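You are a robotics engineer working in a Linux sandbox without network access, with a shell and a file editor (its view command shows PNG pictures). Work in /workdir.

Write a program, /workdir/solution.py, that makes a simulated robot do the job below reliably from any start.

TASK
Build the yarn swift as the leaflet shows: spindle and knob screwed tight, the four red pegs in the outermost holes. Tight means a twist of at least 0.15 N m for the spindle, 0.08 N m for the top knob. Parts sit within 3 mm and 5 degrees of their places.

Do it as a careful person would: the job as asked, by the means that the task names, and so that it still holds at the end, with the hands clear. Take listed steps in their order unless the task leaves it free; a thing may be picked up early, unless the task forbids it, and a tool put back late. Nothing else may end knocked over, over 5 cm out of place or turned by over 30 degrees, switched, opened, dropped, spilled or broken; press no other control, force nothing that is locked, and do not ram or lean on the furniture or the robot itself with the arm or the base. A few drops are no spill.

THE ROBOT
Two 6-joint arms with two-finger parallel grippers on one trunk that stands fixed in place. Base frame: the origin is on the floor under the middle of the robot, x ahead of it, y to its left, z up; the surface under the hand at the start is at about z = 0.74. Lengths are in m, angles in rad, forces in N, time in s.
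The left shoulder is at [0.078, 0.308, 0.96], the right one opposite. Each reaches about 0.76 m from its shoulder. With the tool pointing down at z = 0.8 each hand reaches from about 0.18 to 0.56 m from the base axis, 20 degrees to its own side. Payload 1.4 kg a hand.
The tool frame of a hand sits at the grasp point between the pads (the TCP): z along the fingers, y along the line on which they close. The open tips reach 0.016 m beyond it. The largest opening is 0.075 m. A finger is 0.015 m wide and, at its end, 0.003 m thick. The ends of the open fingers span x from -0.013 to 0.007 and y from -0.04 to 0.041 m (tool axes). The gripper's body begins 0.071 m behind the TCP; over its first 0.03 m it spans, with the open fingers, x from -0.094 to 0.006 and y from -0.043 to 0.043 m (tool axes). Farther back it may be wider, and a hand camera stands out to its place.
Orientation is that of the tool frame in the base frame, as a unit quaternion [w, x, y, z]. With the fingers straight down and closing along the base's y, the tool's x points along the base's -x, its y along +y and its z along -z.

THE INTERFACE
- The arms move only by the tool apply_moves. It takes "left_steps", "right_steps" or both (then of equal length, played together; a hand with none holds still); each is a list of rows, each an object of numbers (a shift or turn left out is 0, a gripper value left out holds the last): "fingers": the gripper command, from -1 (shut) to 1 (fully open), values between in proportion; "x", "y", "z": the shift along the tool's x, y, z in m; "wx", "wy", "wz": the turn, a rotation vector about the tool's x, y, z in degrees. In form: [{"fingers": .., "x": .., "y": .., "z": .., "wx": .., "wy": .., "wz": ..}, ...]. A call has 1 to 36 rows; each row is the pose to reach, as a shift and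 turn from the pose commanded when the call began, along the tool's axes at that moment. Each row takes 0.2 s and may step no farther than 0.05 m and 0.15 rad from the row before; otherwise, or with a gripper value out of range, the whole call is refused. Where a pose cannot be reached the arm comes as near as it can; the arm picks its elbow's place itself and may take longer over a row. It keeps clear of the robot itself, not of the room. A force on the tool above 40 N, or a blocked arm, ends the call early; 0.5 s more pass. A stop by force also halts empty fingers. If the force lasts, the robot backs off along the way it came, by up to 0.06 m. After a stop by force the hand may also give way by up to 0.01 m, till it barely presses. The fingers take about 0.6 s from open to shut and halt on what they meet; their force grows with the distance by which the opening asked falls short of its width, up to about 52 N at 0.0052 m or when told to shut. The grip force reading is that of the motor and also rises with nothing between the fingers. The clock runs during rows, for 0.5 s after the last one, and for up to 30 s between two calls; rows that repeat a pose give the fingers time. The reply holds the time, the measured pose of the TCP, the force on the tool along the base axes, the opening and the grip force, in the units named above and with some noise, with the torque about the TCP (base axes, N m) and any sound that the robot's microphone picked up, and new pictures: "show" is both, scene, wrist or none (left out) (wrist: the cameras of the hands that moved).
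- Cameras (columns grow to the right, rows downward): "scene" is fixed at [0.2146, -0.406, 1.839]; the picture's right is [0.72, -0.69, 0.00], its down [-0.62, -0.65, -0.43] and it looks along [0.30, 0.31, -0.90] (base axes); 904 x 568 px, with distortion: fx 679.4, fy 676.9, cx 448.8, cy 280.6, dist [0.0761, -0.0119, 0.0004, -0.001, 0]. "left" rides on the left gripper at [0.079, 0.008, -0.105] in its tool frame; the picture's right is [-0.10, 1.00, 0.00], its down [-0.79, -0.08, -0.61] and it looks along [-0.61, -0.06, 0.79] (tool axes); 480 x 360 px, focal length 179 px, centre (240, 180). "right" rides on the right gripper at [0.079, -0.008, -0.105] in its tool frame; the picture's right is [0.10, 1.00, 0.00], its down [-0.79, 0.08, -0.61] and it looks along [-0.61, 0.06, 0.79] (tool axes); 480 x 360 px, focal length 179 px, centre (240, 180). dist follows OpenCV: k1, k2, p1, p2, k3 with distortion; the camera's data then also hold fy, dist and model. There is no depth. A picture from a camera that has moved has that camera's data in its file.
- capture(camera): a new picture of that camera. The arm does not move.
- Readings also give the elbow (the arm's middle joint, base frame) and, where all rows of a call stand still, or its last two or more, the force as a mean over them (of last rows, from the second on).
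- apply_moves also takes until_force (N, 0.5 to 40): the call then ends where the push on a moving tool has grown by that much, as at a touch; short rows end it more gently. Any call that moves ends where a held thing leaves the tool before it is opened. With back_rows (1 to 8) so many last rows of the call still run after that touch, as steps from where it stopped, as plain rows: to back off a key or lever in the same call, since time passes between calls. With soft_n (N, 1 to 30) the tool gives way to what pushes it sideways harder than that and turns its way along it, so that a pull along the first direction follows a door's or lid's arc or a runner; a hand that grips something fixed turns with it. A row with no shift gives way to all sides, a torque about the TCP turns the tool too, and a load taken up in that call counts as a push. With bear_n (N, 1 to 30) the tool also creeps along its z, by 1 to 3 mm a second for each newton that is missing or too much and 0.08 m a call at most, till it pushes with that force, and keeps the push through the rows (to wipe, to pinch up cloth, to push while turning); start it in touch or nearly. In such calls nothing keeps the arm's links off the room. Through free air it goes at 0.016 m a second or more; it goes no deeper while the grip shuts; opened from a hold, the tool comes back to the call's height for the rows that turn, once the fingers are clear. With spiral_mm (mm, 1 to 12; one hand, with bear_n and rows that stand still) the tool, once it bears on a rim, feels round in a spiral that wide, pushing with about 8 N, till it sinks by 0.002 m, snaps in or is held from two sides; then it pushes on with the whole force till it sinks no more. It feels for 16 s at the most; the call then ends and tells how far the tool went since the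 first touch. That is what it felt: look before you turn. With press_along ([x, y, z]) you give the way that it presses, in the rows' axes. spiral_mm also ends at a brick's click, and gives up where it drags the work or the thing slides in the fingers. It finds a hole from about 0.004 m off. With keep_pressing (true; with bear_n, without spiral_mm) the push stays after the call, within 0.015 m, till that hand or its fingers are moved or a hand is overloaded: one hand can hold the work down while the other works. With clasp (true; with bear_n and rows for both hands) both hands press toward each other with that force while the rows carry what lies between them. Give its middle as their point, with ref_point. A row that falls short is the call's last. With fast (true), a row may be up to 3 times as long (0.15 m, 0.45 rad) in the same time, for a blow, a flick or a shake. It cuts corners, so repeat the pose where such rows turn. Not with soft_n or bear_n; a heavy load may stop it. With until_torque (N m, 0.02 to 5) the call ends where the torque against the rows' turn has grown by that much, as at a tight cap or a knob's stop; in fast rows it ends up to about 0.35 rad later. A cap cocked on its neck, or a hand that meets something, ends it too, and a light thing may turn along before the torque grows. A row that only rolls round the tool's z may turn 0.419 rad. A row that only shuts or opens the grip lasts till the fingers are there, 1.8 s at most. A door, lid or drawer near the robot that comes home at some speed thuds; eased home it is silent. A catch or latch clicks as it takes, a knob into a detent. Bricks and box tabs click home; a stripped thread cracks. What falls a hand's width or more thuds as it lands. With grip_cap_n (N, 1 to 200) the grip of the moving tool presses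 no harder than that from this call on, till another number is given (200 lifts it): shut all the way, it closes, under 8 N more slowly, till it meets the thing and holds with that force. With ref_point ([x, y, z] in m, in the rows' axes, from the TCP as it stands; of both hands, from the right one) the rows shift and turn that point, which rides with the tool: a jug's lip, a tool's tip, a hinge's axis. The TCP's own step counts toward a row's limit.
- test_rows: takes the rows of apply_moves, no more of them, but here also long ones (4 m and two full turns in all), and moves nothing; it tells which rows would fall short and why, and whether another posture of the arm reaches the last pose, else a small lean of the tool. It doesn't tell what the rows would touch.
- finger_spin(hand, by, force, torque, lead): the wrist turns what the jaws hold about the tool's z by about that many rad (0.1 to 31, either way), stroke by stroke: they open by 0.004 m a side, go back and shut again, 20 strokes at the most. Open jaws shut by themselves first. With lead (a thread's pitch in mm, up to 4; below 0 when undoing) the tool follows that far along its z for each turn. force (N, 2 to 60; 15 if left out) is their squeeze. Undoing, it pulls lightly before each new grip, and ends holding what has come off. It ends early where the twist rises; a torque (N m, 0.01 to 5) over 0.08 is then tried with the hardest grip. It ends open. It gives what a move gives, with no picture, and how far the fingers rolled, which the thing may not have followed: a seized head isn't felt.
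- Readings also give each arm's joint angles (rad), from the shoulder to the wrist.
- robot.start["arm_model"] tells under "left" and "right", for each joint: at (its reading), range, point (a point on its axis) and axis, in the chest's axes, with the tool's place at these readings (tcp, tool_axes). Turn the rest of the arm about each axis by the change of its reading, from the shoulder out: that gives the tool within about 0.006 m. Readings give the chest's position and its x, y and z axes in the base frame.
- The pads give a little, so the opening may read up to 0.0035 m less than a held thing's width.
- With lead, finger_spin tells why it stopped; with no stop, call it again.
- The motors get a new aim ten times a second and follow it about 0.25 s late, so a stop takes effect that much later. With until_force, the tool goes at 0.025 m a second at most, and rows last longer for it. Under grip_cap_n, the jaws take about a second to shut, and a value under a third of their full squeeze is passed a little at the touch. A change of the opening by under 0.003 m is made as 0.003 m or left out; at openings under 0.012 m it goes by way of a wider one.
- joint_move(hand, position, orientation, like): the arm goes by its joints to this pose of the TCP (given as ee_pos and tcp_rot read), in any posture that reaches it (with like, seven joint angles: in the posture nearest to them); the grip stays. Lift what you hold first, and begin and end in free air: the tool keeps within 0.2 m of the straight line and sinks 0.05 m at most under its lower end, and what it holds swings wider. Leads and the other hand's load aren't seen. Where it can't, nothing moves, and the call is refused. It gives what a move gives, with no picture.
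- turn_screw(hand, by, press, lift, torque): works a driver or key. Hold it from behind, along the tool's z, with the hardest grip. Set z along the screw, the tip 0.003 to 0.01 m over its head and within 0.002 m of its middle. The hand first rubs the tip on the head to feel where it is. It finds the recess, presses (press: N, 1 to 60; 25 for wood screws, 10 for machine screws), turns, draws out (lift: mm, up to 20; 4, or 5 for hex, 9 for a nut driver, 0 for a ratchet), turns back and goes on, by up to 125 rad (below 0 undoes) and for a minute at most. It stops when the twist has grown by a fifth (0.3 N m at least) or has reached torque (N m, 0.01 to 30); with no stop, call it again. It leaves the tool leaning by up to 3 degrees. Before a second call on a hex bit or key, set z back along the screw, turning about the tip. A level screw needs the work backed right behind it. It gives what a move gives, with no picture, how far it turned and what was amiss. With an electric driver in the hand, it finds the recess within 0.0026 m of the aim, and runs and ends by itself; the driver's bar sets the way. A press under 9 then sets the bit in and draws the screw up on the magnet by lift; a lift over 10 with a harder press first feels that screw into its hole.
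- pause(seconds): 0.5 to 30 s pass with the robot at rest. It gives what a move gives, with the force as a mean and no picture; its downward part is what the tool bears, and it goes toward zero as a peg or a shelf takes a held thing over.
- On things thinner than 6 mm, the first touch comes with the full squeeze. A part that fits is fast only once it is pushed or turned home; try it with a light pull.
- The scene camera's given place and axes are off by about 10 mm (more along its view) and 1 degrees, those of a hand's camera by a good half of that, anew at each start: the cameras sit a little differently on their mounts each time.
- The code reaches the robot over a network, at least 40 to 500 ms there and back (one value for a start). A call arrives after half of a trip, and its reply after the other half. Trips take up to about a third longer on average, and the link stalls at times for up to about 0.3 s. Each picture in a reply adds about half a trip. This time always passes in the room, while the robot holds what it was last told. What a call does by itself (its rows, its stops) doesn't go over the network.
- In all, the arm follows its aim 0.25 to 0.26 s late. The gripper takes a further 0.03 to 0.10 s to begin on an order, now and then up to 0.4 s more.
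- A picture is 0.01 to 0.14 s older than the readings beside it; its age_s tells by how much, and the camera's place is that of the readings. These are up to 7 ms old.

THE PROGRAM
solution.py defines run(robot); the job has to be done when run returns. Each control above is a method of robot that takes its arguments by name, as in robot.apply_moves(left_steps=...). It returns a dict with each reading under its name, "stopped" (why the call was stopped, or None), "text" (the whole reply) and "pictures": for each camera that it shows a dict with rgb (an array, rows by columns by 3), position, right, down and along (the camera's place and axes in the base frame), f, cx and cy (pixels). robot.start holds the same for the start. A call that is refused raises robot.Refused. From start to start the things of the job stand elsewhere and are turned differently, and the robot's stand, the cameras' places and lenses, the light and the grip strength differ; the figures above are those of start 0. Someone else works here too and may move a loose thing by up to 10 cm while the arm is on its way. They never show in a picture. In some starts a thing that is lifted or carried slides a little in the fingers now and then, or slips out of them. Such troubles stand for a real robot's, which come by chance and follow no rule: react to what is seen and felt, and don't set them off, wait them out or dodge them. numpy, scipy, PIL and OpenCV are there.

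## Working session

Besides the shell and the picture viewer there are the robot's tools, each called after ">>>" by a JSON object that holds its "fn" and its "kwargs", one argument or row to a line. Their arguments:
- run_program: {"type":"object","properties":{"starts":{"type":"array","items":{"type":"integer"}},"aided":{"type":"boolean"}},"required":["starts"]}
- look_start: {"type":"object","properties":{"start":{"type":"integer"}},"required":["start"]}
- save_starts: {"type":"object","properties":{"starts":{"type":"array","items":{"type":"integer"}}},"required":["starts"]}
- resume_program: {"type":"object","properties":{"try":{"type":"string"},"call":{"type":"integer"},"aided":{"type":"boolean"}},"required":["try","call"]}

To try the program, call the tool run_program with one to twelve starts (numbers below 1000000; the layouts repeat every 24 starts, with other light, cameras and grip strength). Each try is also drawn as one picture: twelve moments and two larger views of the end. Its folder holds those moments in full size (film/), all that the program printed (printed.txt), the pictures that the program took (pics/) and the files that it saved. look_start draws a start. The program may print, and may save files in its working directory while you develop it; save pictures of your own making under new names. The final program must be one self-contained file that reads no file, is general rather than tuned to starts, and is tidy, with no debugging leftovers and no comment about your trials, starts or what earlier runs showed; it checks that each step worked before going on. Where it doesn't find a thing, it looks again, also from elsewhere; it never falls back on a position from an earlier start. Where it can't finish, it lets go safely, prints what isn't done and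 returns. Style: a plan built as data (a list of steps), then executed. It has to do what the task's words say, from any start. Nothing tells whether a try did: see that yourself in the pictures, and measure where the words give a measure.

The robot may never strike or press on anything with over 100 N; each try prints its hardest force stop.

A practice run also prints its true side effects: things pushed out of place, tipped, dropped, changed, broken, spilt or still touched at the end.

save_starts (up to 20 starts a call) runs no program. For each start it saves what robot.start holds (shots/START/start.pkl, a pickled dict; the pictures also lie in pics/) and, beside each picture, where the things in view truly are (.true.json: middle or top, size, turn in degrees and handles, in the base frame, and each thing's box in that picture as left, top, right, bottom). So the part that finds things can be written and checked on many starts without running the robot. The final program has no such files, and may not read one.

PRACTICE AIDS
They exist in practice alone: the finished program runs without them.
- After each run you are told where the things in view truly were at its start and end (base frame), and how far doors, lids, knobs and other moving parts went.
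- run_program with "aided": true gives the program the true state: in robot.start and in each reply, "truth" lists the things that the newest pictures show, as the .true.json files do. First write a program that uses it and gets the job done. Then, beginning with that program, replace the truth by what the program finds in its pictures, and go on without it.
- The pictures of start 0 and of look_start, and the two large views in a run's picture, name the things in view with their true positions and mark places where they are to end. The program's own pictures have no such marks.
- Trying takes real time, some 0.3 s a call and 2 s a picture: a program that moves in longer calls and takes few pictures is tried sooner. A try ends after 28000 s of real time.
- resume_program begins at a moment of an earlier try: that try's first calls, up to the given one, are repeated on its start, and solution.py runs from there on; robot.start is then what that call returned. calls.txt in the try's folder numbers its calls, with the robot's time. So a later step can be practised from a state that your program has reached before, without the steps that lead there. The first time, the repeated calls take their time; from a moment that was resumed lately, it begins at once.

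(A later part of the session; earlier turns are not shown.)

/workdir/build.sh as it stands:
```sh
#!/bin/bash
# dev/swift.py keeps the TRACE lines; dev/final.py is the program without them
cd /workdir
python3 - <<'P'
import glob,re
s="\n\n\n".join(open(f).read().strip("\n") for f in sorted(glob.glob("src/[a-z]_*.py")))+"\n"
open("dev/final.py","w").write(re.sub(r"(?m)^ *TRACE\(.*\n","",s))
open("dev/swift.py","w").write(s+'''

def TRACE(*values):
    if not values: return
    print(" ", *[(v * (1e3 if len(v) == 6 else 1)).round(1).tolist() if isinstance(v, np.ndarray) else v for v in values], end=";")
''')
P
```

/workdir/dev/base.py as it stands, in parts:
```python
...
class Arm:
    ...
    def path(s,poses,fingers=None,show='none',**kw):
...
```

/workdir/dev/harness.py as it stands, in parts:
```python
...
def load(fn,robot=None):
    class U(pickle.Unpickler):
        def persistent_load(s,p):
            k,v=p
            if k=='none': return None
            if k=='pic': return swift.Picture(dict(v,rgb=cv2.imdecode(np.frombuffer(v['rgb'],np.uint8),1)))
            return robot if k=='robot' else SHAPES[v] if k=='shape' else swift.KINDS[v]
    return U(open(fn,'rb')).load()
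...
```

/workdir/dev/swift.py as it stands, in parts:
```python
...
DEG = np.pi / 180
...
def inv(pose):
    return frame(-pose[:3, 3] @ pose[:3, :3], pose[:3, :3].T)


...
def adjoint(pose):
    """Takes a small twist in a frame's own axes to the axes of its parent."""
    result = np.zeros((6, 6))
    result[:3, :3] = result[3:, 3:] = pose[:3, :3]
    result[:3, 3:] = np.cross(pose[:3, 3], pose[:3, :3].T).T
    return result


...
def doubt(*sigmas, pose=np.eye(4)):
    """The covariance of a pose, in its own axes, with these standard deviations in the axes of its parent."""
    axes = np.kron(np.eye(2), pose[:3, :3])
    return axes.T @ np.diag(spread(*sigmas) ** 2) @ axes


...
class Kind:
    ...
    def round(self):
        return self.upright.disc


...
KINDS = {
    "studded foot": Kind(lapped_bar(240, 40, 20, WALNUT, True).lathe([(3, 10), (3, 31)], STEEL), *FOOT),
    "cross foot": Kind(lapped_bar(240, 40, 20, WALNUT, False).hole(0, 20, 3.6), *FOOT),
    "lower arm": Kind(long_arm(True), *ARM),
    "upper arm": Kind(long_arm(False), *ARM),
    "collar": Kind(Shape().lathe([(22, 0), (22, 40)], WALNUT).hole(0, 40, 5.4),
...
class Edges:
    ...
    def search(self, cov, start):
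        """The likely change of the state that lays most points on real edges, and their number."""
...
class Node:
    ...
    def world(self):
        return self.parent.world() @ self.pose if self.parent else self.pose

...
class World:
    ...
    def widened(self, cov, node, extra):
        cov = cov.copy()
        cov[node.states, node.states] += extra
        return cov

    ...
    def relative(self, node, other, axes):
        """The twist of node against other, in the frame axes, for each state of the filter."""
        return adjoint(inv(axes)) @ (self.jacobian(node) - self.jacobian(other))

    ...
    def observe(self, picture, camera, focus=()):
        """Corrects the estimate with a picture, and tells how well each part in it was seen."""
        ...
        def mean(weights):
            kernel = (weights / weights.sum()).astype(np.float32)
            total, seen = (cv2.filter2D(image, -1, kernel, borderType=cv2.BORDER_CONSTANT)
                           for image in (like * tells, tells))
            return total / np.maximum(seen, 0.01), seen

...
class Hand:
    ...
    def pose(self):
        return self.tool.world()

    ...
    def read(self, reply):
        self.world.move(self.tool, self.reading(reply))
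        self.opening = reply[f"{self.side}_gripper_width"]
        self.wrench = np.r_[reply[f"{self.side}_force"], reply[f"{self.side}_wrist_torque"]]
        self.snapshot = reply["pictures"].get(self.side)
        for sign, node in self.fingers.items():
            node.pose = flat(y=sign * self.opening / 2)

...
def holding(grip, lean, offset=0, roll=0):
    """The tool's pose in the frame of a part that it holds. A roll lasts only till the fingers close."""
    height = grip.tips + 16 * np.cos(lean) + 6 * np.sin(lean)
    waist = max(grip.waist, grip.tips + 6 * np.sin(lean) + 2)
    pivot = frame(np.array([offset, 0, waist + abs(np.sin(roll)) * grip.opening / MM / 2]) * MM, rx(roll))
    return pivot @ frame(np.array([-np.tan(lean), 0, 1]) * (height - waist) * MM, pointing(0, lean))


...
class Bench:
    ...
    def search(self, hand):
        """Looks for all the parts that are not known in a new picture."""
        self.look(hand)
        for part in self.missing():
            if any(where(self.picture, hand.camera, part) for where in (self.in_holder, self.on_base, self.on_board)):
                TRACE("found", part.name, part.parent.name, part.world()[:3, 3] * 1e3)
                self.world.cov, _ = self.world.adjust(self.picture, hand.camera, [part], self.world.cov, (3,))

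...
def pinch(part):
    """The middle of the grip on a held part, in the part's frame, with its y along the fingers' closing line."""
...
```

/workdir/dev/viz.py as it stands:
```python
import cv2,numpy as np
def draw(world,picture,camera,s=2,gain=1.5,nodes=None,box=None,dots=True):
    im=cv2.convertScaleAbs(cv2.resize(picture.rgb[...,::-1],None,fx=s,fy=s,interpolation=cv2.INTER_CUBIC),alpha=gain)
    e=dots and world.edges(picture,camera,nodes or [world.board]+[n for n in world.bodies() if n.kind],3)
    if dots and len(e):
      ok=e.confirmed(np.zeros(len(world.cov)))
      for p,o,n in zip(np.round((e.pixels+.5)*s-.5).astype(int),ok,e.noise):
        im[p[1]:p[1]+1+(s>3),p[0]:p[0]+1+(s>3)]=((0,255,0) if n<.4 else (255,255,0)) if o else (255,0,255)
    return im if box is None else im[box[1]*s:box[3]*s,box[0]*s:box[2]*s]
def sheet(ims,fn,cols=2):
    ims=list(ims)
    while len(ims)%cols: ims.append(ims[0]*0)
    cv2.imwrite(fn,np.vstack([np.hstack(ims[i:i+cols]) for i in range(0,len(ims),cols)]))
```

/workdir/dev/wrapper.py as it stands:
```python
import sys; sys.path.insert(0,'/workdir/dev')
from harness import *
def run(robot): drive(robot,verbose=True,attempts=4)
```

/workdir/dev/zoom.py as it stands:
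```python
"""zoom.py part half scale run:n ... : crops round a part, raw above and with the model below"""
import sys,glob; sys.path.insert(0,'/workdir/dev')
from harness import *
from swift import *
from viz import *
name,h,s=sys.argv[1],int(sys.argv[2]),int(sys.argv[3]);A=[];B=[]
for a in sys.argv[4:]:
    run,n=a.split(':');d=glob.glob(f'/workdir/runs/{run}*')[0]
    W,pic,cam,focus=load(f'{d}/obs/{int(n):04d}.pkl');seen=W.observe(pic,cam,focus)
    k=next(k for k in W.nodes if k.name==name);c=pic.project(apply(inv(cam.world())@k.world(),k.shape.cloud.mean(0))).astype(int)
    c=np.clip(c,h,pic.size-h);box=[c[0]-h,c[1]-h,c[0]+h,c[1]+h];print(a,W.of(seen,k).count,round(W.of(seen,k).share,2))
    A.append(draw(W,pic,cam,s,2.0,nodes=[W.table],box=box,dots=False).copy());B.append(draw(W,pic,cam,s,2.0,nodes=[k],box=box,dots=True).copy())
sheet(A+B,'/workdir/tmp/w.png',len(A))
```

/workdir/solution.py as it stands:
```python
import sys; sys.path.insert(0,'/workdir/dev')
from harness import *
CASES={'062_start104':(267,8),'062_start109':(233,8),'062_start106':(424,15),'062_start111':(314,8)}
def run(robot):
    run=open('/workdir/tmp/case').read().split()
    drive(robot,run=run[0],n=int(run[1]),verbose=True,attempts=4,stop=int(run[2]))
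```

```bash
cd /workdir; export OMP_NUM_THREADS=1 OPENBLAS_NUM_THREADS=1; cat > dev/t_roll.py <<'E'
"""roll of each bar in the tool, as estimated when it is let go, and how hard it went on"""
import sys,glob,re;sys.path.insert(0,'/workdir/dev')
from harness import *
from swift import *
rows=[]
for d in sorted(g for p in sys.argv[1:] for g in glob.glob(f'/workdir/runs/{p}*')):
    try: txt=open(d+'/trace.txt').read()
    except: continue
    for k,name in ((1,'cross foot'),(6,'lower arm'),(7,'upper arm')):
        blocks=re.findall(r'== %d .*?@(\d+).*?\n(.*?)(?=\n== |\Z)'%k,txt,re.S)
        nxt=re.search(r'== %d .*?@(\d+)'%(k+1),txt)
        if not blocks or not nxt or 'DROPPED' in blocks[0][1]: continue
        b=blocks[0][1];L=re.findall(r'look\[(\d+)\][^\n]*?'+name+r' \d+ [\d.]+( err\[[^\]]*\]t(\d+)/(\d+))?',b)
        i=next((i for i,l in enumerate(L) if l[1]),None)
        if not i or len(L)<i+4: continue
        W,pic,cam,focus=load(f'{d}/obs/{int(L[i+3][0]):04d}.pkl');p=next(q for q in W.nodes if q.name==name)
        if not isinstance(p.parent,Tool): continue
        rows.append((k,np.arcsin(p.pose[1,2])/DEG,np.arcsin(p.pose[1,0])/DEG,int(L[i+2][2] or 0),int(nxt[1])-int(blocks[0][0]),len(blocks),d[-7:]))
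for k in (1,6,7):
    R=[r for r in rows if r[0]==k];a=np.array([r[1:6] for r in R]);print(k,len(R),'roll sd %.2f yaw sd %.2f'%(np.sqrt((a[:,0]**2).mean()),np.sqrt((a[:,1]**2).mean())))
    for lo,hi in ((0,.5),(.5,1),(1,1.5),(1.5,2.5),(2.5,9)):
        m=(abs(a[:,0])>=lo)&(abs(a[:,0])<hi)
        if m.any(): print('   |roll|',lo,hi,m.sum(),'true tilt %.1f calls %.0f attempts %.2f'%tuple(a[m,2:].mean(0)))
E
python3 dev/t_roll.py 04 05 06
```

```text
1 91 roll sd 0.46 yaw sd 0.49
   |roll| 0 0.5 70 true tilt 0.3 calls 21 attempts 1.03
   |roll| 0.5 1 16 true tilt 0.2 calls 21 attempts 1.00
   |roll| 1 1.5 4 true tilt 1.5 calls 47 attempts 1.00
   |roll| 1.5 2.5 1 true tilt 1.0 calls 25 attempts 1.00
6 79 roll sd 0.51 yaw sd 0.15
   |roll| 0 0.5 58 true tilt 0.5 calls 21 attempts 1.00
   |roll| 0.5 1 15 true tilt 0.7 calls 19 attempts 1.00
   |roll| 1 1.5 5 true tilt 1.2 calls 20 attempts 1.00
   |roll| 1.5 2.5 1 true tilt 2.0 calls 15 attempts 1.00
7 78 roll sd 0.96 yaw sd 0.19
   |roll| 0 0.5 35 true tilt 0.4 calls 24 attempts 1.14
   |roll| 0.5 1 24 true tilt 0.8 calls 24 attempts 1.04
   |roll| 1 1.5 11 true tilt 0.9 calls 24 attempts 1.00
   |roll| 1.5 2.5 6 true tilt 1.8 calls 26 attempts 1.00
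   |roll| 2.5 9 2 true tilt 2.0 calls 39 attempts 1.00
```

```bash
cd /workdir; cat > tmp/e6.py <<'E'
import sys; sys.path.insert(0,'dev'); from rep import rep
rep('''        hand.held, axes = part, adjoint(pinch(part))
        world.cov = world.widened(world.cov, part, axes @ doubt(0.4, 0.7, 0.7, 1, 1, 1) @ axes.T)
''','''        hand.held, axes, roll = part, adjoint(pinch(part)), 1 if part.kind.round else 0.3
        world.cov = world.widened(world.cov, part, axes @ doubt(0.4, 0.7, 0.7, roll, 1, 1) @ axes.T)
''')
E
python3 tmp/e6.py && ./build.sh && python3 dev/lint.py; cp dev/wrapper.py solution.py
```

```text
2197 lines
```

>>> {"fn": "run_program", "kwargs": {
  "starts": [109,183,184,185,186,187,188,189,190,191,192,193],
  "aided": true
}}

```text
start 109: the program ran to its end; ended at 1236 s after 520 calls; force stops 0; side effects: none; picture: runs/068_start109/film.png
truly, at the start (base frame, m): studded foot middle [0.489, 0.056, 0.763], turned -90.0 degrees; cross foot middle [0.427, -0.303, 0.758], turned 17.0 degrees; wooden collar middle [0.563, -0.145, 0.768], turned -90.0 degrees; bearing ring middle [0.553, -0.21, 0.752], turned -90.0 degrees; lower arm middle [0.282, 0.057, 0.757], turned -90.0 degrees; upper arm middle [0.342, 0.057, 0.757], turned -90.0 degrees; brass washer middle [0.308, -0.213, 0.758], turned -90.0 degrees; skein peg middle [0.566, 0.38, 0.796], turned -90.0 degrees; skein peg middle [0.496, 0.381, 0.796], turned -90.0 degrees; skein peg middle [0.566, 0.325, 0.796], turned -90.0 degrees; skein peg middle [0.496, 0.326, 0.796], turned -90.0 degrees; spindle middle [0.565, 0.245, 0.788], turned -90.0 degrees; top knob middle [0.453, -0.199, 0.757], turned -90.0 degrees; tea towel middle [0.402, 0.551, 0.76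], its own corners [[0.445, 0.538, 0.741], [0.481, 0.658, 0.742], [0.404, 0.638, 0.742], [0.287, 0.494, 0.741]], 24% lying open; work board middle [0.434, 0.056, 0.752], turned -90.0 degrees
truly, at the end (base frame, m): studded foot middle [0.418, 0.096, 0.764], turned -98.0 degrees; cross foot middle [0.418, 0.096, 0.758], turned -7.0 degrees; wooden collar middle [0.418, 0.096, 0.788], turned -67.0 degrees; lower arm middle [0.418, 0.096, 0.825], turned -98.0 degrees; upper arm middle [0.418, 0.096, 0.825], turned -9.0 degrees; brass washer middle [0.418, 0.096, 0.836], turned -94.0 degrees; skein peg middle [0.444, 0.285, 0.868], turned -109.0 degrees; skein peg middle [0.606, 0.065, 0.868], turned -115.0 degrees; skein peg middle [0.393, -0.092, 0.868], turned -146.0 degrees; top knob middle [0.418, 0.096, 0.848], turned -58.0 degrees; tea towel middle [0.402, 0.551, 0.76], its own corners [[0.445, 0.538, 0.741], [0.481, 0.658, 0.742], [0.404, 0.638, 0.742], [0.287, 0.494, 0.741]], 24% lying open
!! 7 @233 the lower arm is not where it was in fit>bring>place>sink>sight>expect [([484, 56, 826], -91.0, 5)]
!! 10 @280 the washer is not where it was in jiggle>seated>sight>expect [([421, 93, 836], -90.0, 0)]
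DONE
0@11/48s 1@33/99s 2@55/130s 3@156/371s 4@183/414s 5@199/449s 6@221/501s 7@250/579s 8@258/600s 9@271/638s 10@295/762s 11@314/802s 12@407/1102s 13@407/1102s 14@426/1143s 15@448/1192s 16@471/1248s 17@493/1302s 18@510/1347s 19@512/1354s 20@514/1361s 21@515/1363s 22@516/1366s

start 183: the program ran to its end; ended at 662 s after 285 calls; force stops 1, the hardest at 40 N; side effects: none; picture: runs/068_start183/film.png
truly, at the start (base frame, m): studded foot middle [0.435, 0.05, 0.763], turned -90.0 degrees; cross foot middle [0.425, -0.285, 0.758], turned 0.0 degrees; wooden collar middle [0.49, -0.116, 0.768], turned -111.0 degrees; bearing ring middle [0.34, -0.365, 0.744], turned -38.0 degrees; lower arm middle [0.225, 0.105, 0.757], turned -87.0 degrees; upper arm middle [0.288, 0.05, 0.757], turned -90.0 degrees; brass washer middle [0.255, -0.22, 0.758], turned -90.0 degrees; skein peg middle [0.51, 0.375, 0.796], turned -90.0 degrees; skein peg middle [0.44, 0.375, 0.796], turned -90.0 degrees; skein peg middle [0.51, 0.32, 0.796], turned -90.0 degrees; skein peg middle [0.44, 0.32, 0.796], turned -90.0 degrees; spindle middle [0.51, 0.24, 0.788], turned -90.0 degrees; top knob middle [0.4, -0.205, 0.757], turned -90.0 degrees; tea towel middle [0.352, 0.551, 0.76], its own corners [[0.395, 0.538, 0.741], [0.431, 0.658, 0.742], [0.354, 0.638, 0.742], [0.237, 0.494, 0.741]], 24% lying open; work board middle [0.38, 0.05, 0.752], turned -90.0 degrees; orange t-shirt middle [0.646, 0.558, 0.773], its own corners (two of the hem, then the upper outer ends) [[0.689, 0.543, 0.741], [0.635, 0.538, 0.741], [0.547, 0.539, 0.741], [0.691, 0.61, 0.741]], the middle of its top edge [0.616, 0.56, 0.797], 19% lying open
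truly, at the end (base frame, m): studded foot middle [0.393, 0.086, 0.764], turned -90.0 degrees; cross foot middle [0.393, 0.086, 0.758], turned 0.0 degrees; wooden collar middle [0.393, 0.087, 0.788], turned -92.0 degrees; lower arm middle [0.393, 0.087, 0.825], turned -90.0 degrees; upper arm middle [0.393, 0.087, 0.825], turned 0.0 degrees; brass washer middle [0.277, -0.231, 0.749], turned -139.0 degrees; skein peg middle [0.51, 0.376, 0.796], turned -90.0 degrees; skein peg middle [0.44, 0.375, 0.796], turned -90.0 degrees; skein peg middle [0.51, 0.321, 0.796], turned -90.0 degrees; skein peg middle [0.44, 0.32, 0.796], turned -90.0 degrees; spindle middle [0.393, 0.086, 0.808], turned -136.0 degrees; top knob middle [0.401, -0.205, 0.757], turned -90.0 degrees; tea towel middle [0.352, 0.551, 0.76], its own corners [[0.395, 0.538, 0.741], [0.431, 0.658, 0.742], [0.354, 0.638, 0.742], [0.237, 0.494, 0.741]], 24% lying open; orange t-shirt middle [0.646, 0.558, 0.773], its own corners (two of the hem, then the upper outer ends) [[0.689, 0.543, 0.741], [0.635, 0.538, 0.741], [0.547, 0.539, 0.741], [0.691, 0.61, 0.741]], the middle of its top edge [0.616, 0.56, 0.797], 19% lying open
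!! 9 @237 the fingers did not close on the washer in fit>bring>take>shut [([261, -222, 764], -110.0, 56)]
!! 9 @242 the washer is not where it was in fit>bring>take>reach>sight>expect [([262, -226, 760], -111.0, 59)]
!! 9 @270 the fingers did not close on the washer in fit>bring>take>shut [([264, -226, 762], -116.0, 89)]
!! 9 @281 the right arm was stopped: stopped in row 1 (right hand): the force on the tool passed its limit at 40 N (the readings are from after the stop); the commanded pose is now the measured one in fit>bring>take>shut>grip>send [([272, -225, 761], -136.0, 110)]
GAVE UP at put the washer on
LEFT
0@19/74s 1@36/109s 2@57/140s 3@152/349s 4@176/394s 5@191/423s 6@207/458s 7@222/493s 8@231/515s 9@281/644s

start 184: the program ran to its end; ended at 1378 s after 525 calls; force stops 0; side effects: none; picture: runs/068_start184/film.png
truly, at the start (base frame, m): studded foot middle [0.485, 0.1, 0.763], turned -90.0 degrees; cross foot middle [0.475, -0.235, 0.758], turned 0.0 degrees; wooden collar middle [0.58, -0.085, 0.768], turned 26.0 degrees; bearing ring middle [0.559, -0.149, 0.752], turned -157.0 degrees; lower arm middle [0.278, 0.1, 0.757], turned -90.0 degrees; upper arm middle [0.338, 0.1, 0.757], turned -90.0 degrees; brass washer middle [0.305, -0.17, 0.758], turned -90.0 degrees; skein peg middle [0.56, 0.425, 0.796], turned -90.0 degrees; skein peg middle [0.49, 0.425, 0.796], turned -90.0 degrees; skein peg middle [0.56, 0.37, 0.796], turned -90.0 degrees; skein peg middle [0.49, 0.37, 0.796], turned -90.0 degrees; spindle middle [0.56, 0.29, 0.788], turned -90.0 degrees; top knob middle [0.45, -0.155, 0.757], turned -90.0 degrees; tea towel middle [0.402, 0.601, 0.76], its own corners [[0.445, 0.588, 0.741], [0.481, 0.708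, 0.742], [0.404, 0.688, 0.742], [0.287, 0.544, 0.741]], 24% lying open
truly, at the end (base frame, m): studded foot middle [0.404, 0.131, 0.764], turned -98.0 degrees; cross foot middle [0.404, 0.131, 0.758], turned -7.0 degrees; wooden collar middle [0.404, 0.131, 0.788], turned 50.0 degrees; lower arm middle [0.404, 0.132, 0.825], turned 82.0 degrees; upper arm middle [0.404, 0.132, 0.825], turned -10.0 degrees; brass washer middle [0.404, 0.131, 0.836], turned -51.0 degrees; skein peg middle [0.429, 0.32, 0.868], turned -108.0 degrees; skein peg middle [0.217, 0.163, 0.868], turned -164.0 degrees; skein peg middle [0.591, 0.1, 0.868], turned -131.0 degrees; skein peg middle [0.378, -0.057, 0.868], turned -158.0 degrees; top knob middle [0.404, 0.131, 0.848], turned -73.0 degrees; tea towel middle [0.402, 0.601, 0.76], its own corners [[0.445, 0.588, 0.741], [0.481, 0.708, 0.742], [0.404, 0.688, 0.742], [0.287, 0.544, 0.741]], 24% lying open; work board middle [0.43, 0.1, 0.752], turned -90.0 degrees
DONE
0@10/39s 1@25/73s 2@44/115s 3@141/375s 4@194/529s 5@212/571s 6@239/653s 7@256/696s 8@264/719s 9@278/747s 10@289/828s 11@312/896s 12@403/1235s 13@419/1282s 14@435/1328s 15@456/1387s 16@478/1450s 17@497/1494s 18@515/1541s 19@517/1547s 20@519/1553s 21@520/1555s 22@521/1557s

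start 185: the program ran to its end; ended at 1329 s after 483 calls; force stops 0; side effects: none; picture: runs/068_start185/film.png
truly, at the start (base frame, m): studded foot middle [0.502, 0.059, 0.763], turned -90.0 degrees; cross foot middle [0.493, -0.276, 0.758], turned 0.0 degrees; wooden collar middle [0.566, -0.058, 0.768], turned 75.0 degrees; bearing ring middle [0.362, -0.378, 0.744], turned -81.0 degrees; lower arm middle [0.295, 0.059, 0.757], turned -90.0 degrees; upper arm middle [0.355, 0.059, 0.757], turned -90.0 degrees; brass washer middle [0.323, -0.211, 0.758], turned -90.0 degrees; skein peg middle [0.576, 0.384, 0.796], turned -90.0 degrees; skein peg middle [0.506, 0.384, 0.796], turned -90.0 degrees; skein peg middle [0.576, 0.329, 0.796], turned -90.0 degrees; skein peg middle [0.506, 0.329, 0.796], turned -90.0 degrees; spindle middle [0.576, 0.249, 0.788], turned -90.0 degrees; top knob middle [0.467, -0.196, 0.757], turned -90.0 degrees; tea towel middle [0.402, 0.551, 0.76], its own corners [[0.445, 0.538, 0.741], [0.481, 0.658, 0.742], [0.404, 0.638, 0.742], [0.287, 0.494, 0.741]], 24% lying open; work board middle [0.447, 0.059, 0.752], turned -90.0 degrees
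truly, at the end (base frame, m): studded foot middle [0.416, 0.119, 0.764], turned -94.0 degrees; cross foot middle [0.416, 0.119, 0.758], turned -4.0 degrees; wooden collar middle [0.416, 0.119, 0.788], turned 81.0 degrees; lower arm middle [0.415, 0.119, 0.825], turned 87.0 degrees; upper arm middle [0.415, 0.119, 0.825], turned -4.0 degrees; brass washer middle [0.415, 0.119, 0.836], turned -79.0 degrees; skein peg middle [0.424, 0.309, 0.868], turned -103.0 degrees; skein peg middle [0.226, 0.134, 0.868], turned -154.0 degrees; skein peg middle [0.605, 0.105, 0.868], turned -104.0 degrees; top knob middle [0.416, 0.119, 0.848], turned -66.0 degrees; tea towel middle [0.402, 0.551, 0.76], its own corners [[0.445, 0.538, 0.741], [0.481, 0.658, 0.742], [0.404, 0.638, 0.742], [0.287, 0.494, 0.741]], 24% lying open
DONE
0@11/36s 1@26/67s 2@49/114s 3@147/370s 4@171/426s 5@187/468s 6@205/512s 7@226/577s 8@234/605s 9@248/645s 10@260/731s 11@280/782s 12@375/1117s 13@383/1140s 14@400/1183s 15@417/1232s 16@437/1297s 17@464/1374s 18@473/1398s 19@475/1406s 20@477/1412s 21@478/1416s 22@479/1418s

start 186: the program ran to its end; ended at 1168 s after 481 calls; force stops 0; side effects: none; picture: runs/068_start186/film.png
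truly, at the start (base frame, m): studded foot middle [0.442, 0.006, 0.763], turned -90.0 degrees; cross foot middle [0.433, -0.329, 0.758], turned 0.0 degrees; wooden collar middle [0.51, -0.18, 0.768], turned 151.0 degrees; bearing ring middle [0.508, -0.259, 0.752], turned -90.0 degrees; lower arm middle [0.235, 0.005, 0.757], turned -90.0 degrees; upper arm middle [0.295, 0.005, 0.757], turned -90.0 degrees; brass washer middle [0.263, -0.265, 0.758], turned -90.0 degrees; skein peg middle [0.516, 0.331, 0.796], turned -90.0 degrees; skein peg middle [0.446, 0.331, 0.796], turned -90.0 degrees; skein peg middle [0.516, 0.276, 0.796], turned -90.0 degrees; skein peg middle [0.446, 0.276, 0.796], turned -90.0 degrees; spindle middle [0.516, 0.196, 0.788], turned -90.0 degrees; top knob middle [0.408, -0.249, 0.757], turned -90.0 degrees; tea towel middle [0.352, 0.501, 0.76], its own corners [[0.395, 0.488, 0.741], [0.431, 0.608, 0.742], [0.354, 0.588, 0.742], [0.237, 0.444, 0.741]], 24% lying open; work board middle [0.387, 0.005, 0.752], turned -90.0 degrees; swift leaflet middle [0.69, -0.333, 0.873], turned -88.0 degrees
truly, at the end (base frame, m): studded foot middle [0.4, 0.125, 0.764], turned -96.0 degrees; cross foot middle [0.4, 0.125, 0.758], turned -5.0 degrees; wooden collar middle [0.4, 0.125, 0.788], turned 175.0 degrees; lower arm middle [0.4, 0.125, 0.825], turned -95.0 degrees; upper arm middle [0.4, 0.125, 0.825], turned 173.0 degrees; brass washer middle [0.4, 0.125, 0.836], turned -101.0 degrees; skein peg middle [0.417, 0.314, 0.868], turned -96.0 degrees; skein peg middle [0.211, 0.147, 0.868], turned -147.0 degrees; skein peg middle [0.589, 0.103, 0.868], turned -116.0 degrees; skein peg middle [0.383, -0.065, 0.868], turned -135.0 degrees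; top knob middle [0.4, 0.125, 0.848], turned -58.0 degrees; tea towel middle [0.352, 0.501, 0.76], its own corners [[0.395, 0.488, 0.741], [0.431, 0.608, 0.742], [0.354, 0.588, 0.742], [0.237, 0.444, 0.741]], 24% lying open; orange t-shirt middle [0.646, 0.508, 0.773], its own corners (two of the hem, then the upper outer ends) [[0.689, 0.493, 0.741], [0.635, 0.488, 0.741], [0.547, 0.489, 0.741], [0.691, 0.56, 0.741]], the middle of its top edge [0.616, 0.51, 0.797], 19% lying open
DONE
0@15/69s 1@34/105s 2@54/135s 3@155/375s 4@174/409s 5@194/445s 6@209/474s 7@230/523s 8@240/549s 9@253/585s 10@265/662s 11@284/706s 12@374/981s 13@384/1004s 14@401/1045s 15@418/1093s 16@435/1132s 17@454/1175s 18@471/1213s 19@473/1219s 20@475/1226s 21@476/1229s 22@477/1231s

start 187: the program ran to its end; ended at 1309 s after 510 calls; force stops 0; side effects: none; picture: runs/068_start187/film.png
truly, at the start (base frame, m): studded foot middle [0.441, 0.157, 0.763], turned -91.0 degrees; cross foot middle [0.428, -0.178, 0.758], turned -1.0 degrees; wooden collar middle [0.514, 0.003, 0.768], turned -105.0 degrees; bearing ring middle [0.51, -0.117, 0.752], turned 178.0 degrees; lower arm middle [0.234, 0.159, 0.757], turned -91.0 degrees; upper arm middle [0.294, 0.158, 0.757], turned -91.0 degrees; brass washer middle [0.258, -0.111, 0.758], turned -91.0 degrees; skein peg middle [0.519, 0.481, 0.796], turned -91.0 degrees; skein peg middle [0.449, 0.482, 0.796], turned -91.0 degrees; skein peg middle [0.518, 0.426, 0.796], turned -91.0 degrees; skein peg middle [0.448, 0.427, 0.796], turned -91.0 degrees; spindle middle [0.518, 0.346, 0.788], turned -91.0 degrees; top knob middle [0.404, -0.098, 0.757], turned -91.0 degrees; work board middle [0.386, 0.157, 0.752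], turned -91.0 degrees
truly, at the end (base frame, m): studded foot middle [0.401, 0.119, 0.764], turned -100.0 degrees; cross foot middle [0.402, 0.119, 0.758], turned -10.0 degrees; wooden collar middle [0.401, 0.119, 0.788], turned -104.0 degrees; lower arm middle [0.401, 0.12, 0.825], turned -100.0 degrees; upper arm middle [0.401, 0.12, 0.825], turned -12.0 degrees; brass washer middle [0.401, 0.12, 0.836], turned -80.0 degrees; skein peg middle [0.434, 0.308, 0.868], turned -120.0 degrees; skein peg middle [0.215, 0.159, 0.868], turned -170.0 degrees; skein peg middle [0.587, 0.081, 0.868], turned -142.0 degrees; skein peg middle [0.368, -0.067, 0.868], turned -170.0 degrees; top knob middle [0.401, 0.119, 0.848], turned -62.0 degrees; tea towel middle [0.352, 0.651, 0.76], its own corners [[0.395, 0.638, 0.741], [0.431, 0.758, 0.742], [0.354, 0.738, 0.742], [0.237, 0.594, 0.741]], 24% lying open; work board middle [0.386, 0.158, 0.752], turned -91.0 degrees
!! 5 @173 the ring is not where it was in fit>bring>take>reach>sight>expect [([506, -43, 752], 178.0, 1)]
DONE
0@11/38s 1@29/77s 2@54/131s 3@149/374s 4@171/421s 5@201/490s 6@220/536s 7@235/578s 8@243/602s 9@259/635s 10@270/709s 11@306/810s 12@395/1108s 13@411/1162s 14@428/1210s 15@446/1263s 16@464/1314s 17@483/1369s 18@500/1420s 19@502/1427s 20@504/1433s 21@505/1437s 22@506/1440s

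start 188: the program ran to its end; ended at 1127 s after 481 calls; force stops 0; side effects: none; picture: runs/068_start188/film.png
truly, at the start (base frame, m): studded foot middle [0.491, -0.036, 0.763], turned -91.0 degrees; cross foot middle [0.473, -0.37, 0.758], turned -1.0 degrees; wooden collar middle [0.577, -0.219, 0.768], turned -84.0 degrees; bearing ring middle [0.477, -0.464, 0.744], turned 49.0 degrees; lower arm middle [0.285, -0.03, 0.757], turned -91.0 degrees; upper arm middle [0.345, -0.032, 0.757], turned -91.0 degrees; brass washer middle [0.305, -0.301, 0.758], turned -91.0 degrees; skein peg middle [0.575, 0.287, 0.796], turned -91.0 degrees; skein peg middle [0.505, 0.289, 0.796], turned -91.0 degrees; skein peg middle [0.573, 0.232, 0.796], turned -91.0 degrees; skein peg middle [0.503, 0.234, 0.796], turned -91.0 degrees; spindle middle [0.571, 0.152, 0.788], turned -91.0 degrees; top knob middle [0.45, -0.29, 0.757], turned -91.0 degrees; tea towel middle [0.402, 0.451, 0.76], its own corners [[0.445, 0.438, 0.741], [0.481, 0.558, 0.742], [0.404, 0.538, 0.742], [0.287, 0.394, 0.741]], 24% lying open; work board middle [0.436, -0.034, 0.752], turned -91.0 degrees; orange t-shirt middle [0.696, 0.458, 0.773], its own corners (two of the hem, then the upper outer ends) [[0.739, 0.443, 0.741], [0.685, 0.438, 0.741], [0.597, 0.439, 0.741], [0.741, 0.51, 0.741]], the middle of its top edge [0.666, 0.46, 0.797], 19% lying open
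truly, at the end (base frame, m): studded foot middle [0.395, 0.085, 0.764], turned -97.0 degrees; cross foot middle [0.395, 0.085, 0.758], turned -6.0 degrees; wooden collar middle [0.395, 0.084, 0.788], turned -67.0 degrees; lower arm middle [0.395, 0.086, 0.825], turned 84.0 degrees; upper arm middle [0.395, 0.085, 0.825], turned 172.0 degrees; brass washer middle [0.395, 0.085, 0.836], turned -75.0 degrees; skein peg middle [0.414, 0.275, 0.868], turned -96.0 degrees; skein peg middle [0.583, 0.06, 0.868], turned -108.0 degrees; top knob middle [0.395, 0.085, 0.848], turned -58.0 degrees; tea towel middle [0.402, 0.451, 0.76], its own corners [[0.445, 0.438, 0.741], [0.481, 0.558, 0.742], [0.404, 0.538, 0.742], [0.287, 0.394, 0.741]], 24% lying open
DONE
0@10/46s 1@25/72s 2@44/101s 3@144/328s 4@165/365s 5@189/419s 6@205/453s 7@221/491s 8@229/516s 9@241/546s 10@252/627s 11@271/660s 12@360/941s 13@378/985s 14@400/1034s 15@418/1077s 16@436/1117s 17@454/1157s 18@471/1195s 19@473/1202s 20@475/1208s 21@476/1211s 22@477/1213s

start 189: the program ran to its end; ended at 1340 s after 522 calls; force stops 0; side effects: none; picture: runs/068_start189/film.png
truly, at the start (base frame, m): studded foot middle [0.537, 0.166, 0.763], turned -92.0 degrees; cross foot middle [0.517, -0.169, 0.758], turned -2.0 degrees; wooden collar middle [0.621, 0.019, 0.768], turned -23.0 degrees; bearing ring middle [0.419, -0.268, 0.744], turned 15.0 degrees; lower arm middle [0.33, 0.172, 0.757], turned -92.0 degrees; upper arm middle [0.39, 0.17, 0.757], turned -92.0 degrees; brass washer middle [0.349, -0.098, 0.758], turned -92.0 degrees; skein peg middle [0.622, 0.488, 0.796], turned -92.0 degrees; skein peg middle [0.552, 0.491, 0.796], turned -92.0 degrees; skein peg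 middle [0.62, 0.434, 0.796], turned -92.0 degrees; skein peg middle [0.55, 0.436, 0.796], turned -92.0 degrees; spindle middle [0.618, 0.354, 0.788], turned -92.0 degrees; top knob middle [0.494, -0.088, 0.757], turned -92.0 degrees; tea towel middle [0.452, 0.651, 0.76], its own corners [[0.495, 0.638, 0.741], [0.531, 0.758, 0.742], [0.454, 0.738, 0.742], [0.337, 0.594, 0.741]], 24% lying open; work board middle [0.482, 0.168, 0.752], turned -92.0 degrees
truly, at the end (base frame, m): studded foot middle [0.431, 0.124, 0.764], turned -94.0 degrees; cross foot middle [0.431, 0.124, 0.758], turned 177.0 degrees; wooden collar middle [0.431, 0.124, 0.788], turned -4.0 degrees; lower arm middle [0.431, 0.125, 0.825], turned 87.0 degrees; upper arm middle [0.431, 0.125, 0.825], turned -4.0 degrees; brass washer middle [0.431, 0.124, 0.836], turned -69.0 degrees; skein peg middle [0.439, 0.315, 0.868], turned -113.0 degrees; skein peg middle [0.62, 0.112, 0.868], turned -125.0 degrees; skein peg middle [0.422, -0.065, 0.868], turned -152.0 degrees; top knob middle [0.431, 0.124, 0.848], turned -152.0 degrees; tea towel middle [0.452, 0.651, 0.76], its own corners [[0.495, 0.638, 0.741], [0.531, 0.758, 0.742], [0.454, 0.738, 0.742], [0.337, 0.594, 0.741]], 24% lying open; work board middle [0.482, 0.168, 0.752], turned -92.0 degrees
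DONE
0@11/47s 1@49/124s 2@67/152s 3@163/387s 4@186/430s 5@221/503s 6@250/590s 7@285/702s 8@293/723s 9@305/750s 10@316/819s 11@336/862s 12@430/1176s 13@430/1176s 14@449/1225s 15@467/1275s 16@485/1324s 17@502/1369s 18@512/1393s 19@514/1399s 20@516/1406s 21@517/1409s 22@518/1411s

start 190: the program ran to its end; ended at 1320 s after 457 calls; force stops 0; side effects: none; picture: runs/068_start190/film.png
truly, at the start (base frame, m): studded foot middle [0.487, 0.058, 0.763], turned -91.0 degrees; cross foot middle [0.471, -0.277, 0.758], turned -1.0 degrees; wooden collar middle [0.576, -0.129, 0.768], turned -58.0 degrees; bearing ring middle [0.535, -0.366, 0.744], turned -29.0 degrees; lower arm middle [0.28, 0.062, 0.757], turned -91.0 degrees; upper arm middle [0.34, 0.061, 0.757], turned -91.0 degrees; brass washer middle [0.302, -0.209, 0.758], turned -91.0 degrees; skein peg middle [0.568, 0.382, 0.796], turned -91.0 degrees; skein peg middle [0.498, 0.383, 0.796], turned -91.0 degrees; skein peg middle [0.567, 0.327, 0.796], turned -91.0 degrees; skein peg middle [0.497, 0.328, 0.796], turned -91.0 degrees; spindle middle [0.565, 0.247, 0.788], turned -91.0 degrees; top knob middle [0.447, -0.196, 0.757], turned -91.0 degrees; tea towel middle [0.402, 0.551, 0.76], its own corners [[0.445, 0.538, 0.741], [0.481, 0.658, 0.742], [0.404, 0.638, 0.742], [0.287, 0.494, 0.741]], 24% lying open; work board middle [0.432, 0.059, 0.752], turned -91.0 degrees
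truly, at the end (base frame, m): studded foot middle [0.413, 0.126, 0.764], turned -92.0 degrees; cross foot middle [0.413, 0.125, 0.758], turned -2.0 degrees; wooden collar middle [0.413, 0.126, 0.788], turned -38.0 degrees; lower arm middle [0.413, 0.126, 0.825], turned 89.0 degrees; upper arm middle [0.413, 0.126, 0.825], turned -1.0 degrees; brass washer middle [0.413, 0.125, 0.836], turned -84.0 degrees; skein peg middle [0.417, 0.316, 0.868], turned -101.0 degrees; skein peg middle [0.603, 0.121, 0.868], turned -111.0 degrees; top knob middle [0.413, 0.126, 0.848], turned -63.0 degrees; tea towel middle [0.402, 0.551, 0.76], its own corners [[0.445, 0.538, 0.741], [0.481, 0.658, 0.742], [0.404, 0.638, 0.742], [0.287, 0.494, 0.741]], 24% lying open
DONE
0@11/51s 1@27/88s 2@47/123s 3@141/367s 4@162/413s 5@178/445s 6@199/501s 7@216/548s 8@224/575s 9@239/620s 10@251/703s 11@269/755s 12@360/1085s 13@368/1110s 14@384/1153s 15@405/1214s 16@425/1270s 17@447/1331s 18@447/1331s 19@449/1336s 20@451/1342s 21@452/1344s 22@453/1347s

start 191: the program ran to its end; ended at 1275 s after 494 calls; force stops 0; side effects: none; picture: runs/068_start191/film.png
truly, at the start (base frame, m): studded foot middle [0.485, 0.05, 0.763], turned -90.0 degrees; cross foot middle [0.451, -0.286, 0.758], turned 3.0 degrees; wooden collar middle [0.585, -0.207, 0.768], turned -170.0 degrees; bearing ring middle [0.502, -0.365, 0.744], turned -145.0 degrees; lower arm middle [0.278, 0.05, 0.757], turned -90.0 degrees; upper arm middle [0.338, 0.05, 0.757], turned -90.0 degrees; brass washer middle [0.305, -0.22, 0.758], turned -90.0 degrees; skein peg middle [0.56, 0.375, 0.796], turned -90.0 degrees; skein peg middle [0.49, 0.375, 0.796], turned -90.0 degrees; skein peg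 middle [0.56, 0.32, 0.796], turned -90.0 degrees; skein peg middle [0.49, 0.32, 0.796], turned -90.0 degrees; spindle middle [0.56, 0.24, 0.788], turned -90.0 degrees; top knob middle [0.45, -0.205, 0.757], turned -90.0 degrees; tea towel middle [0.402, 0.551, 0.76], its own corners [[0.445, 0.538, 0.741], [0.481, 0.658, 0.742], [0.404, 0.638, 0.742], [0.287, 0.494, 0.741]], 24% lying open; work board middle [0.43, 0.05, 0.752], turned -90.0 degrees
truly, at the end (base frame, m): studded foot middle [0.415, 0.124, 0.764], turned -90.0 degrees; cross foot middle [0.415, 0.124, 0.758], turned 1.0 degrees; wooden collar middle [0.416, 0.124, 0.788], turned -139.0 degrees; lower arm middle [0.416, 0.124, 0.825], turned -90.0 degrees; upper arm middle [0.415, 0.124, 0.825], turned 0.0 degrees; brass washer middle [0.415, 0.124, 0.836], turned -81.0 degrees; skein peg middle [0.415, 0.314, 0.868], turned -100.0 degrees; skein peg middle [0.225, 0.124, 0.868], turned -150.0 degrees; skein peg middle [0.605, 0.124, 0.868], turned -90.0 degrees; skein peg middle [0.416, -0.066, 0.868], turned -139.0 degrees; top knob middle [0.415, 0.124, 0.848], turned -50.0 degrees; tea towel middle [0.402, 0.551, 0.76], its own corners [[0.445, 0.538, 0.741], [0.481, 0.658, 0.742], [0.404, 0.638, 0.742], [0.287, 0.494, 0.741]], 24% lying open
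DONE
0@10/44s 1@29/85s 2@50/120s 3@147/356s 4@169/394s 5@201/478s 6@220/523s 7@248/641s 8@258/666s 9@272/710s 10@284/790s 11@303/833s 12@397/1150s 13@405/1169s 14@424/1212s 15@443/1260s 16@464/1317s 17@484/1370s 18@484/1370s 19@486/1374s 20@488/1380s 21@489/1383s 22@490/1385s

start 192: the program ran to its end; ended at 1250 s after 556 calls; force stops 0; side effects: none; picture: runs/068_start192/film.png
truly, at the start (base frame, m): studded foot middle [0.495, -0.001, 0.763], turned -89.0 degrees; cross foot middle [0.493, -0.336, 0.758], turned 1.0 degrees; wooden collar middle [0.575, -0.199, 0.768], turned -89.0 degrees; bearing ring middle [0.549, -0.259, 0.752], turned 30.0 degrees; lower arm middle [0.288, -0.006, 0.757], turned -89.0 degrees; upper arm middle [0.348, -0.005, 0.757], turned -89.0 degrees; brass washer middle [0.322, -0.276, 0.758], turned -89.0 degrees; skein peg middle [0.562, 0.326, 0.796], turned -89.0 degrees; skein peg middle [0.492, 0.324, 0.796], turned -89.0 degrees; skein peg middle [0.563, 0.271, 0.796], turned -89.0 degrees; skein peg middle [0.493, 0.269, 0.796], turned -89.0 degrees; spindle middle [0.565, 0.191, 0.788], turned -89.0 degrees; top knob middle [0.466, -0.257, 0.757], turned -89.0 degrees; tea towel middle [0.402, 0.501, 0.76], its own corners [[0.445, 0.488, 0.741], [0.481, 0.608, 0.742], [0.404, 0.588, 0.742], [0.287, 0.444, 0.741]], 24% lying open; work board middle [0.44, -0.003, 0.752], turned -89.0 degrees
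truly, at the end (base frame, m): studded foot middle [0.406, 0.114, 0.764], turned -106.0 degrees; cross foot middle [0.406, 0.114, 0.758], turned -15.0 degrees; wooden collar middle [0.407, 0.114, 0.788], turned -81.0 degrees; lower arm middle [0.406, 0.114, 0.825], turned -106.0 degrees; upper arm middle [0.406, 0.114, 0.825], turned 162.0 degrees; brass washer middle [0.406, 0.114, 0.836], turned -67.0 degrees; skein peg middle [0.459, 0.297, 0.868], turned -107.0 degrees; skein peg middle [0.226, 0.173, 0.868], turned -158.0 degrees; skein peg middle [0.587, 0.055, 0.868], turned -128.0 degrees; skein peg middle [0.353, -0.068, 0.868], turned -155.0 degrees; top knob middle [0.406, 0.114, 0.848], turned -56.0 degrees; tea towel middle [0.402, 0.501, 0.76], its own corners [[0.445, 0.488, 0.741], [0.481, 0.608, 0.742], [0.404, 0.588, 0.742], [0.287, 0.444, 0.741]], 24% lying open
DONE
0@10/36s 1@29/73s 2@53/115s 3@184/384s 4@218/470s 5@241/514s 6@257/554s 7@278/610s 8@287/635s 9@303/669s 10@315/754s 11@340/810s 12@439/1112s 13@447/1135s 14@467/1172s 15@488/1217s 16@510/1270s 17@528/1315s 18@546/1362s 19@548/1370s 20@550/1378s 21@551/1381s 22@552/1383s

start 193: the program ran to its end; ended at 1180 s after 510 calls; force stops 0; side effects: none; picture: runs/068_start193/film.png
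truly, at the start (base frame, m): studded foot middle [0.485, 0.0, 0.763], turned -90.0 degrees; cross foot middle [0.512, -0.352, 0.758], turned -178.0 degrees; wooden collar middle [0.556, -0.158, 0.768], turned -5.0 degrees; bearing ring middle [0.365, -0.437, 0.744], turned -1.0 degrees; lower arm middle [0.278, 0.0, 0.757], turned -90.0 degrees; upper arm middle [0.338, 0.0, 0.757], turned -90.0 degrees; brass washer middle [0.305, -0.27, 0.758], turned -90.0 degrees; skein peg middle [0.56, 0.325, 0.796], turned -90.0 degrees; skein peg middle [0.49, 0.325, 0.796], turned -90.0 degrees; skein peg middle [0.56, 0.27, 0.796], turned -90.0 degrees; skein peg middle [0.49, 0.27, 0.796], turned -90.0 degrees; spindle middle [0.56, 0.19, 0.788], turned -90.0 degrees; top knob middle [0.45, -0.255, 0.757], turned -90.0 degrees; tea towel middle [0.402, 0.501, 0.76], its own corners [[0.445, 0.488, 0.741], [0.481, 0.608, 0.742], [0.404, 0.588, 0.742], [0.287, 0.444, 0.741]], 24% lying open; work board middle [0.43, 0.0, 0.752], turned -90.0 degrees
truly, at the end (base frame, m): studded foot middle [0.42, 0.118, 0.764], turned -93.0 degrees; cross foot middle [0.421, 0.118, 0.758], turned 177.0 degrees; wooden collar middle [0.421, 0.118, 0.788], turned 13.0 degrees; lower arm middle [0.421, 0.118, 0.825], turned -91.0 degrees; upper arm middle [0.42, 0.118, 0.825], turned 179.0 degrees; brass washer middle [0.42, 0.117, 0.836], turned -75.0 degrees; skein peg middle [0.425, 0.308, 0.868], turned -91.0 degrees; skein peg middle [0.23, 0.122, 0.868], turned -142.0 degrees; skein peg middle [0.611, 0.113, 0.868], turned -112.0 degrees; skein peg middle [0.417, -0.072, 0.868], turned -140.0 degrees; top knob middle [0.42, 0.118, 0.848], turned -54.0 degrees; tea towel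 middle [0.402, 0.501, 0.76], its own corners [[0.445, 0.488, 0.741], [0.481, 0.608, 0.742], [0.404, 0.588, 0.742], [0.287, 0.444, 0.741]], 24% lying open
!! 5 @200 the ring is not where it was in fit>bring>take>reach>sight>expect [([278, -446, 744], -2.0, 0)]
DONE
0@10/38s 1@28/73s 2@48/103s 3@157/332s 4@198/433s 5@220/471s 6@236/503s 7@266/607s 8@275/634s 9@290/662s 10@302/737s 11@321/777s 12@415/1066s 13@423/1088s 14@442/1128s 15@460/1170s 16@482/1220s 17@500/1261s 18@500/1261s 19@502/1265s 20@504/1271s 21@505/1274s 22@506/1276s
```

```bash
cd /workdir; awk '/^== 9/{f=1} f' runs/068_start183/trace.txt | cut -c1-240 | head -24; export OMP_NUM_THREADS=1 OPENBLAS_NUM_THREADS=1; ls runs/068_start183/obs | tr '\n' ' ' | grep -o "023[0-9]\|024[0-9]" | tr '\n' ' '; python3 - <<'E'
import sys;sys.path.insert(0,'/workdir/dev')
from harness import *
L=pickle.load(open('/workdir/runs/068_start183/log.pkl','rb'))
for n,name,kw,r in L:
    if 232<=n<=238:
        tr=r.get('truth') or [];tr=tr['things'] if isinstance(tr,dict) else tr
        w=[(np.round(np.array(t['centre'])*1e3).tolist(),t['tilt']) for t in tr if t['name']=='brass washer']
        print(n,name,[k for k in kw if 'steps' in k],len(kw.get('right_steps',[])),r.get('right_ee_pos'),r.get('right_gripper_width'),r.get('right_force'),w)
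E
```

```text
== 9 put the washer on @231 t=515
  carry right 1.27 False;   look[233] 0.89 washer 63 0.98
   look[234] 0.82 washer 61 0.75
   look[235] 0.77 washer 58 0.62
!! 9 @237 the fingers did not close on the washer in fit>bring>take>shut [([261, -222, 764], -110.0, 56)]

== 9 put the washer on @237 t=527
  carry right 1.26 False;   look[241] 0.74 washer 59 0.31
   look[242] 0.66 washer 59 0.24
!! 9 @242 the washer is not where it was in fit>bring>take>reach>sight>expect [([262, -226, 760], -111.0, 59)]

== 9 put the washer on @242 t=535
   look[246] 0.93
   look[247] 0.93
   look[248] 0.82
   look[249] 0.95
   look[250] 0.89
   look[252] 0.87
   look[253] 0.86
   look[255] 0.97
   look[257] 0.92
   look[258] 0.96
   look[259] 0.93
   look[261] 0.96
0231 0233 0234 0235 0241 0242 0246 0247 0248 0249 232 apply_moves ['left_steps'] 0 [0.2574, -0.4585, 0.9702] 0.048 [-0.4, 0.0, -1.4] [([255.0, -220.0, 758.0], 0)]
233 apply_moves ['right_steps'] 23 [0.2581, -0.2239, 0.8292] 0.0408 [2.1, -0.2, 0.1] [([255.0, -220.0, 758.0], 0)]
234 apply_moves ['right_steps'] 6 [0.253, -0.2228, 0.7818] 0.0408 [-1.8, 0.4, 1.3] [([255.0, -220.0, 758.0], 0)]
235 apply_moves ['right_steps'] 6 [0.2532, -0.2263, 0.7712] 0.0408 [-1.3, 0.2, 1.6] [([255.0, -220.0, 758.0], 0)]
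236 apply_moves ['right_steps'] 8 [0.2551, -0.2242, 0.7741] 0.0408 [1.1, -1.2, 0.9] [([255.0, -220.0, 758.0], 0)]
237 apply_moves ['right_steps'] 2 [0.2587, -0.222, 0.7792] 0.0068 [-3.0, -0.5, 13.4] [([261.0, -222.0, 764.0], 56)]
238 apply_moves ['right_steps'] 2 [0.2549, -0.2236, 0.7748] 0.0208 [0.4, 0.3, 1.6] [([262.0, -225.0, 760.0], 60)]
```

```bash
cd /workdir; export OMP_NUM_THREADS=1 OPENBLAS_NUM_THREADS=1; python3 dev/zoom.py washer 45 4 068_start183:233 068_start183:234 068_start183:235 068_start183:241; cat > tmp/t.py <<'E'
import sys,glob;sys.path.insert(0,'/workdir/dev')
from harness import *
from swift import *
import swift as S
S.TRACE=lambda *a:None
for n in (233,234,235):
    W,pic,cam,focus=load(f'/workdir/runs/068_start183/obs/{n:04d}.pkl');k=next(k for k in W.nodes if k.name=='washer')
    t0=inv(k.world())@cam.parent.world();seen=W.observe(pic,cam,focus);t1=inv(k.world())@cam.parent.world()
    J=W.relative(cam.parent,k,k.world())
    print(n,'tool in washer',t0[:3,3]*1e3,t1[:3,3]*1e3,'z axis',t1[:3,2],'y',t1[:3,1],'washer',k.world()[:3,3]*1e3,'sd',np.sqrt(np.diag(J@W.cov@J.T))*1e3, cam.pose[:3,3]*1e3)
print(holding(KINDS['washer'].grip,0)[:3,3]*1e3)
E
python3 tmp/t.py
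```

```text
068_start183:233 63 0.98
068_start183:234 61 0.75
068_start183:235 58 0.59
068_start183:241 59 0.31
233 tool in washer [ 1.67 -3.69 72.54] [ 2.25 -4.03 72.9 ] z axis [ 0.19  0.3  -0.94] y [-0.86  0.51 -0.01] washer [-125.45 -270.83    8.9 ] sd [ 0.17  0.26  0.28  9.16 10.54  3.43] [  73.96   -9.82 -103.3 ]
234 tool in washer [-4.13 -3.5  25.42] [-3.56 -1.92 25.38] z axis [ 0.17  0.29 -0.94] y [-0.87  0.49 -0.01] washer [-125.48 -270.8     8.92] sd [0.15 0.2  0.25 7.22 8.26 3.36] [  73.93   -9.59 -103.33]
235 tool in washer [-3.65 -5.88 14.94] [-3.41 -5.31 14.31] z axis [ 0.18  0.3  -0.94] y [-0.86  0.5  -0.  ] washer [-125.44 -270.84    8.9 ] sd [0.14 0.2  0.24 6.47 7.1  3.34] [  73.94   -9.58 -103.35]
[ 0.   0.  15.5]
```

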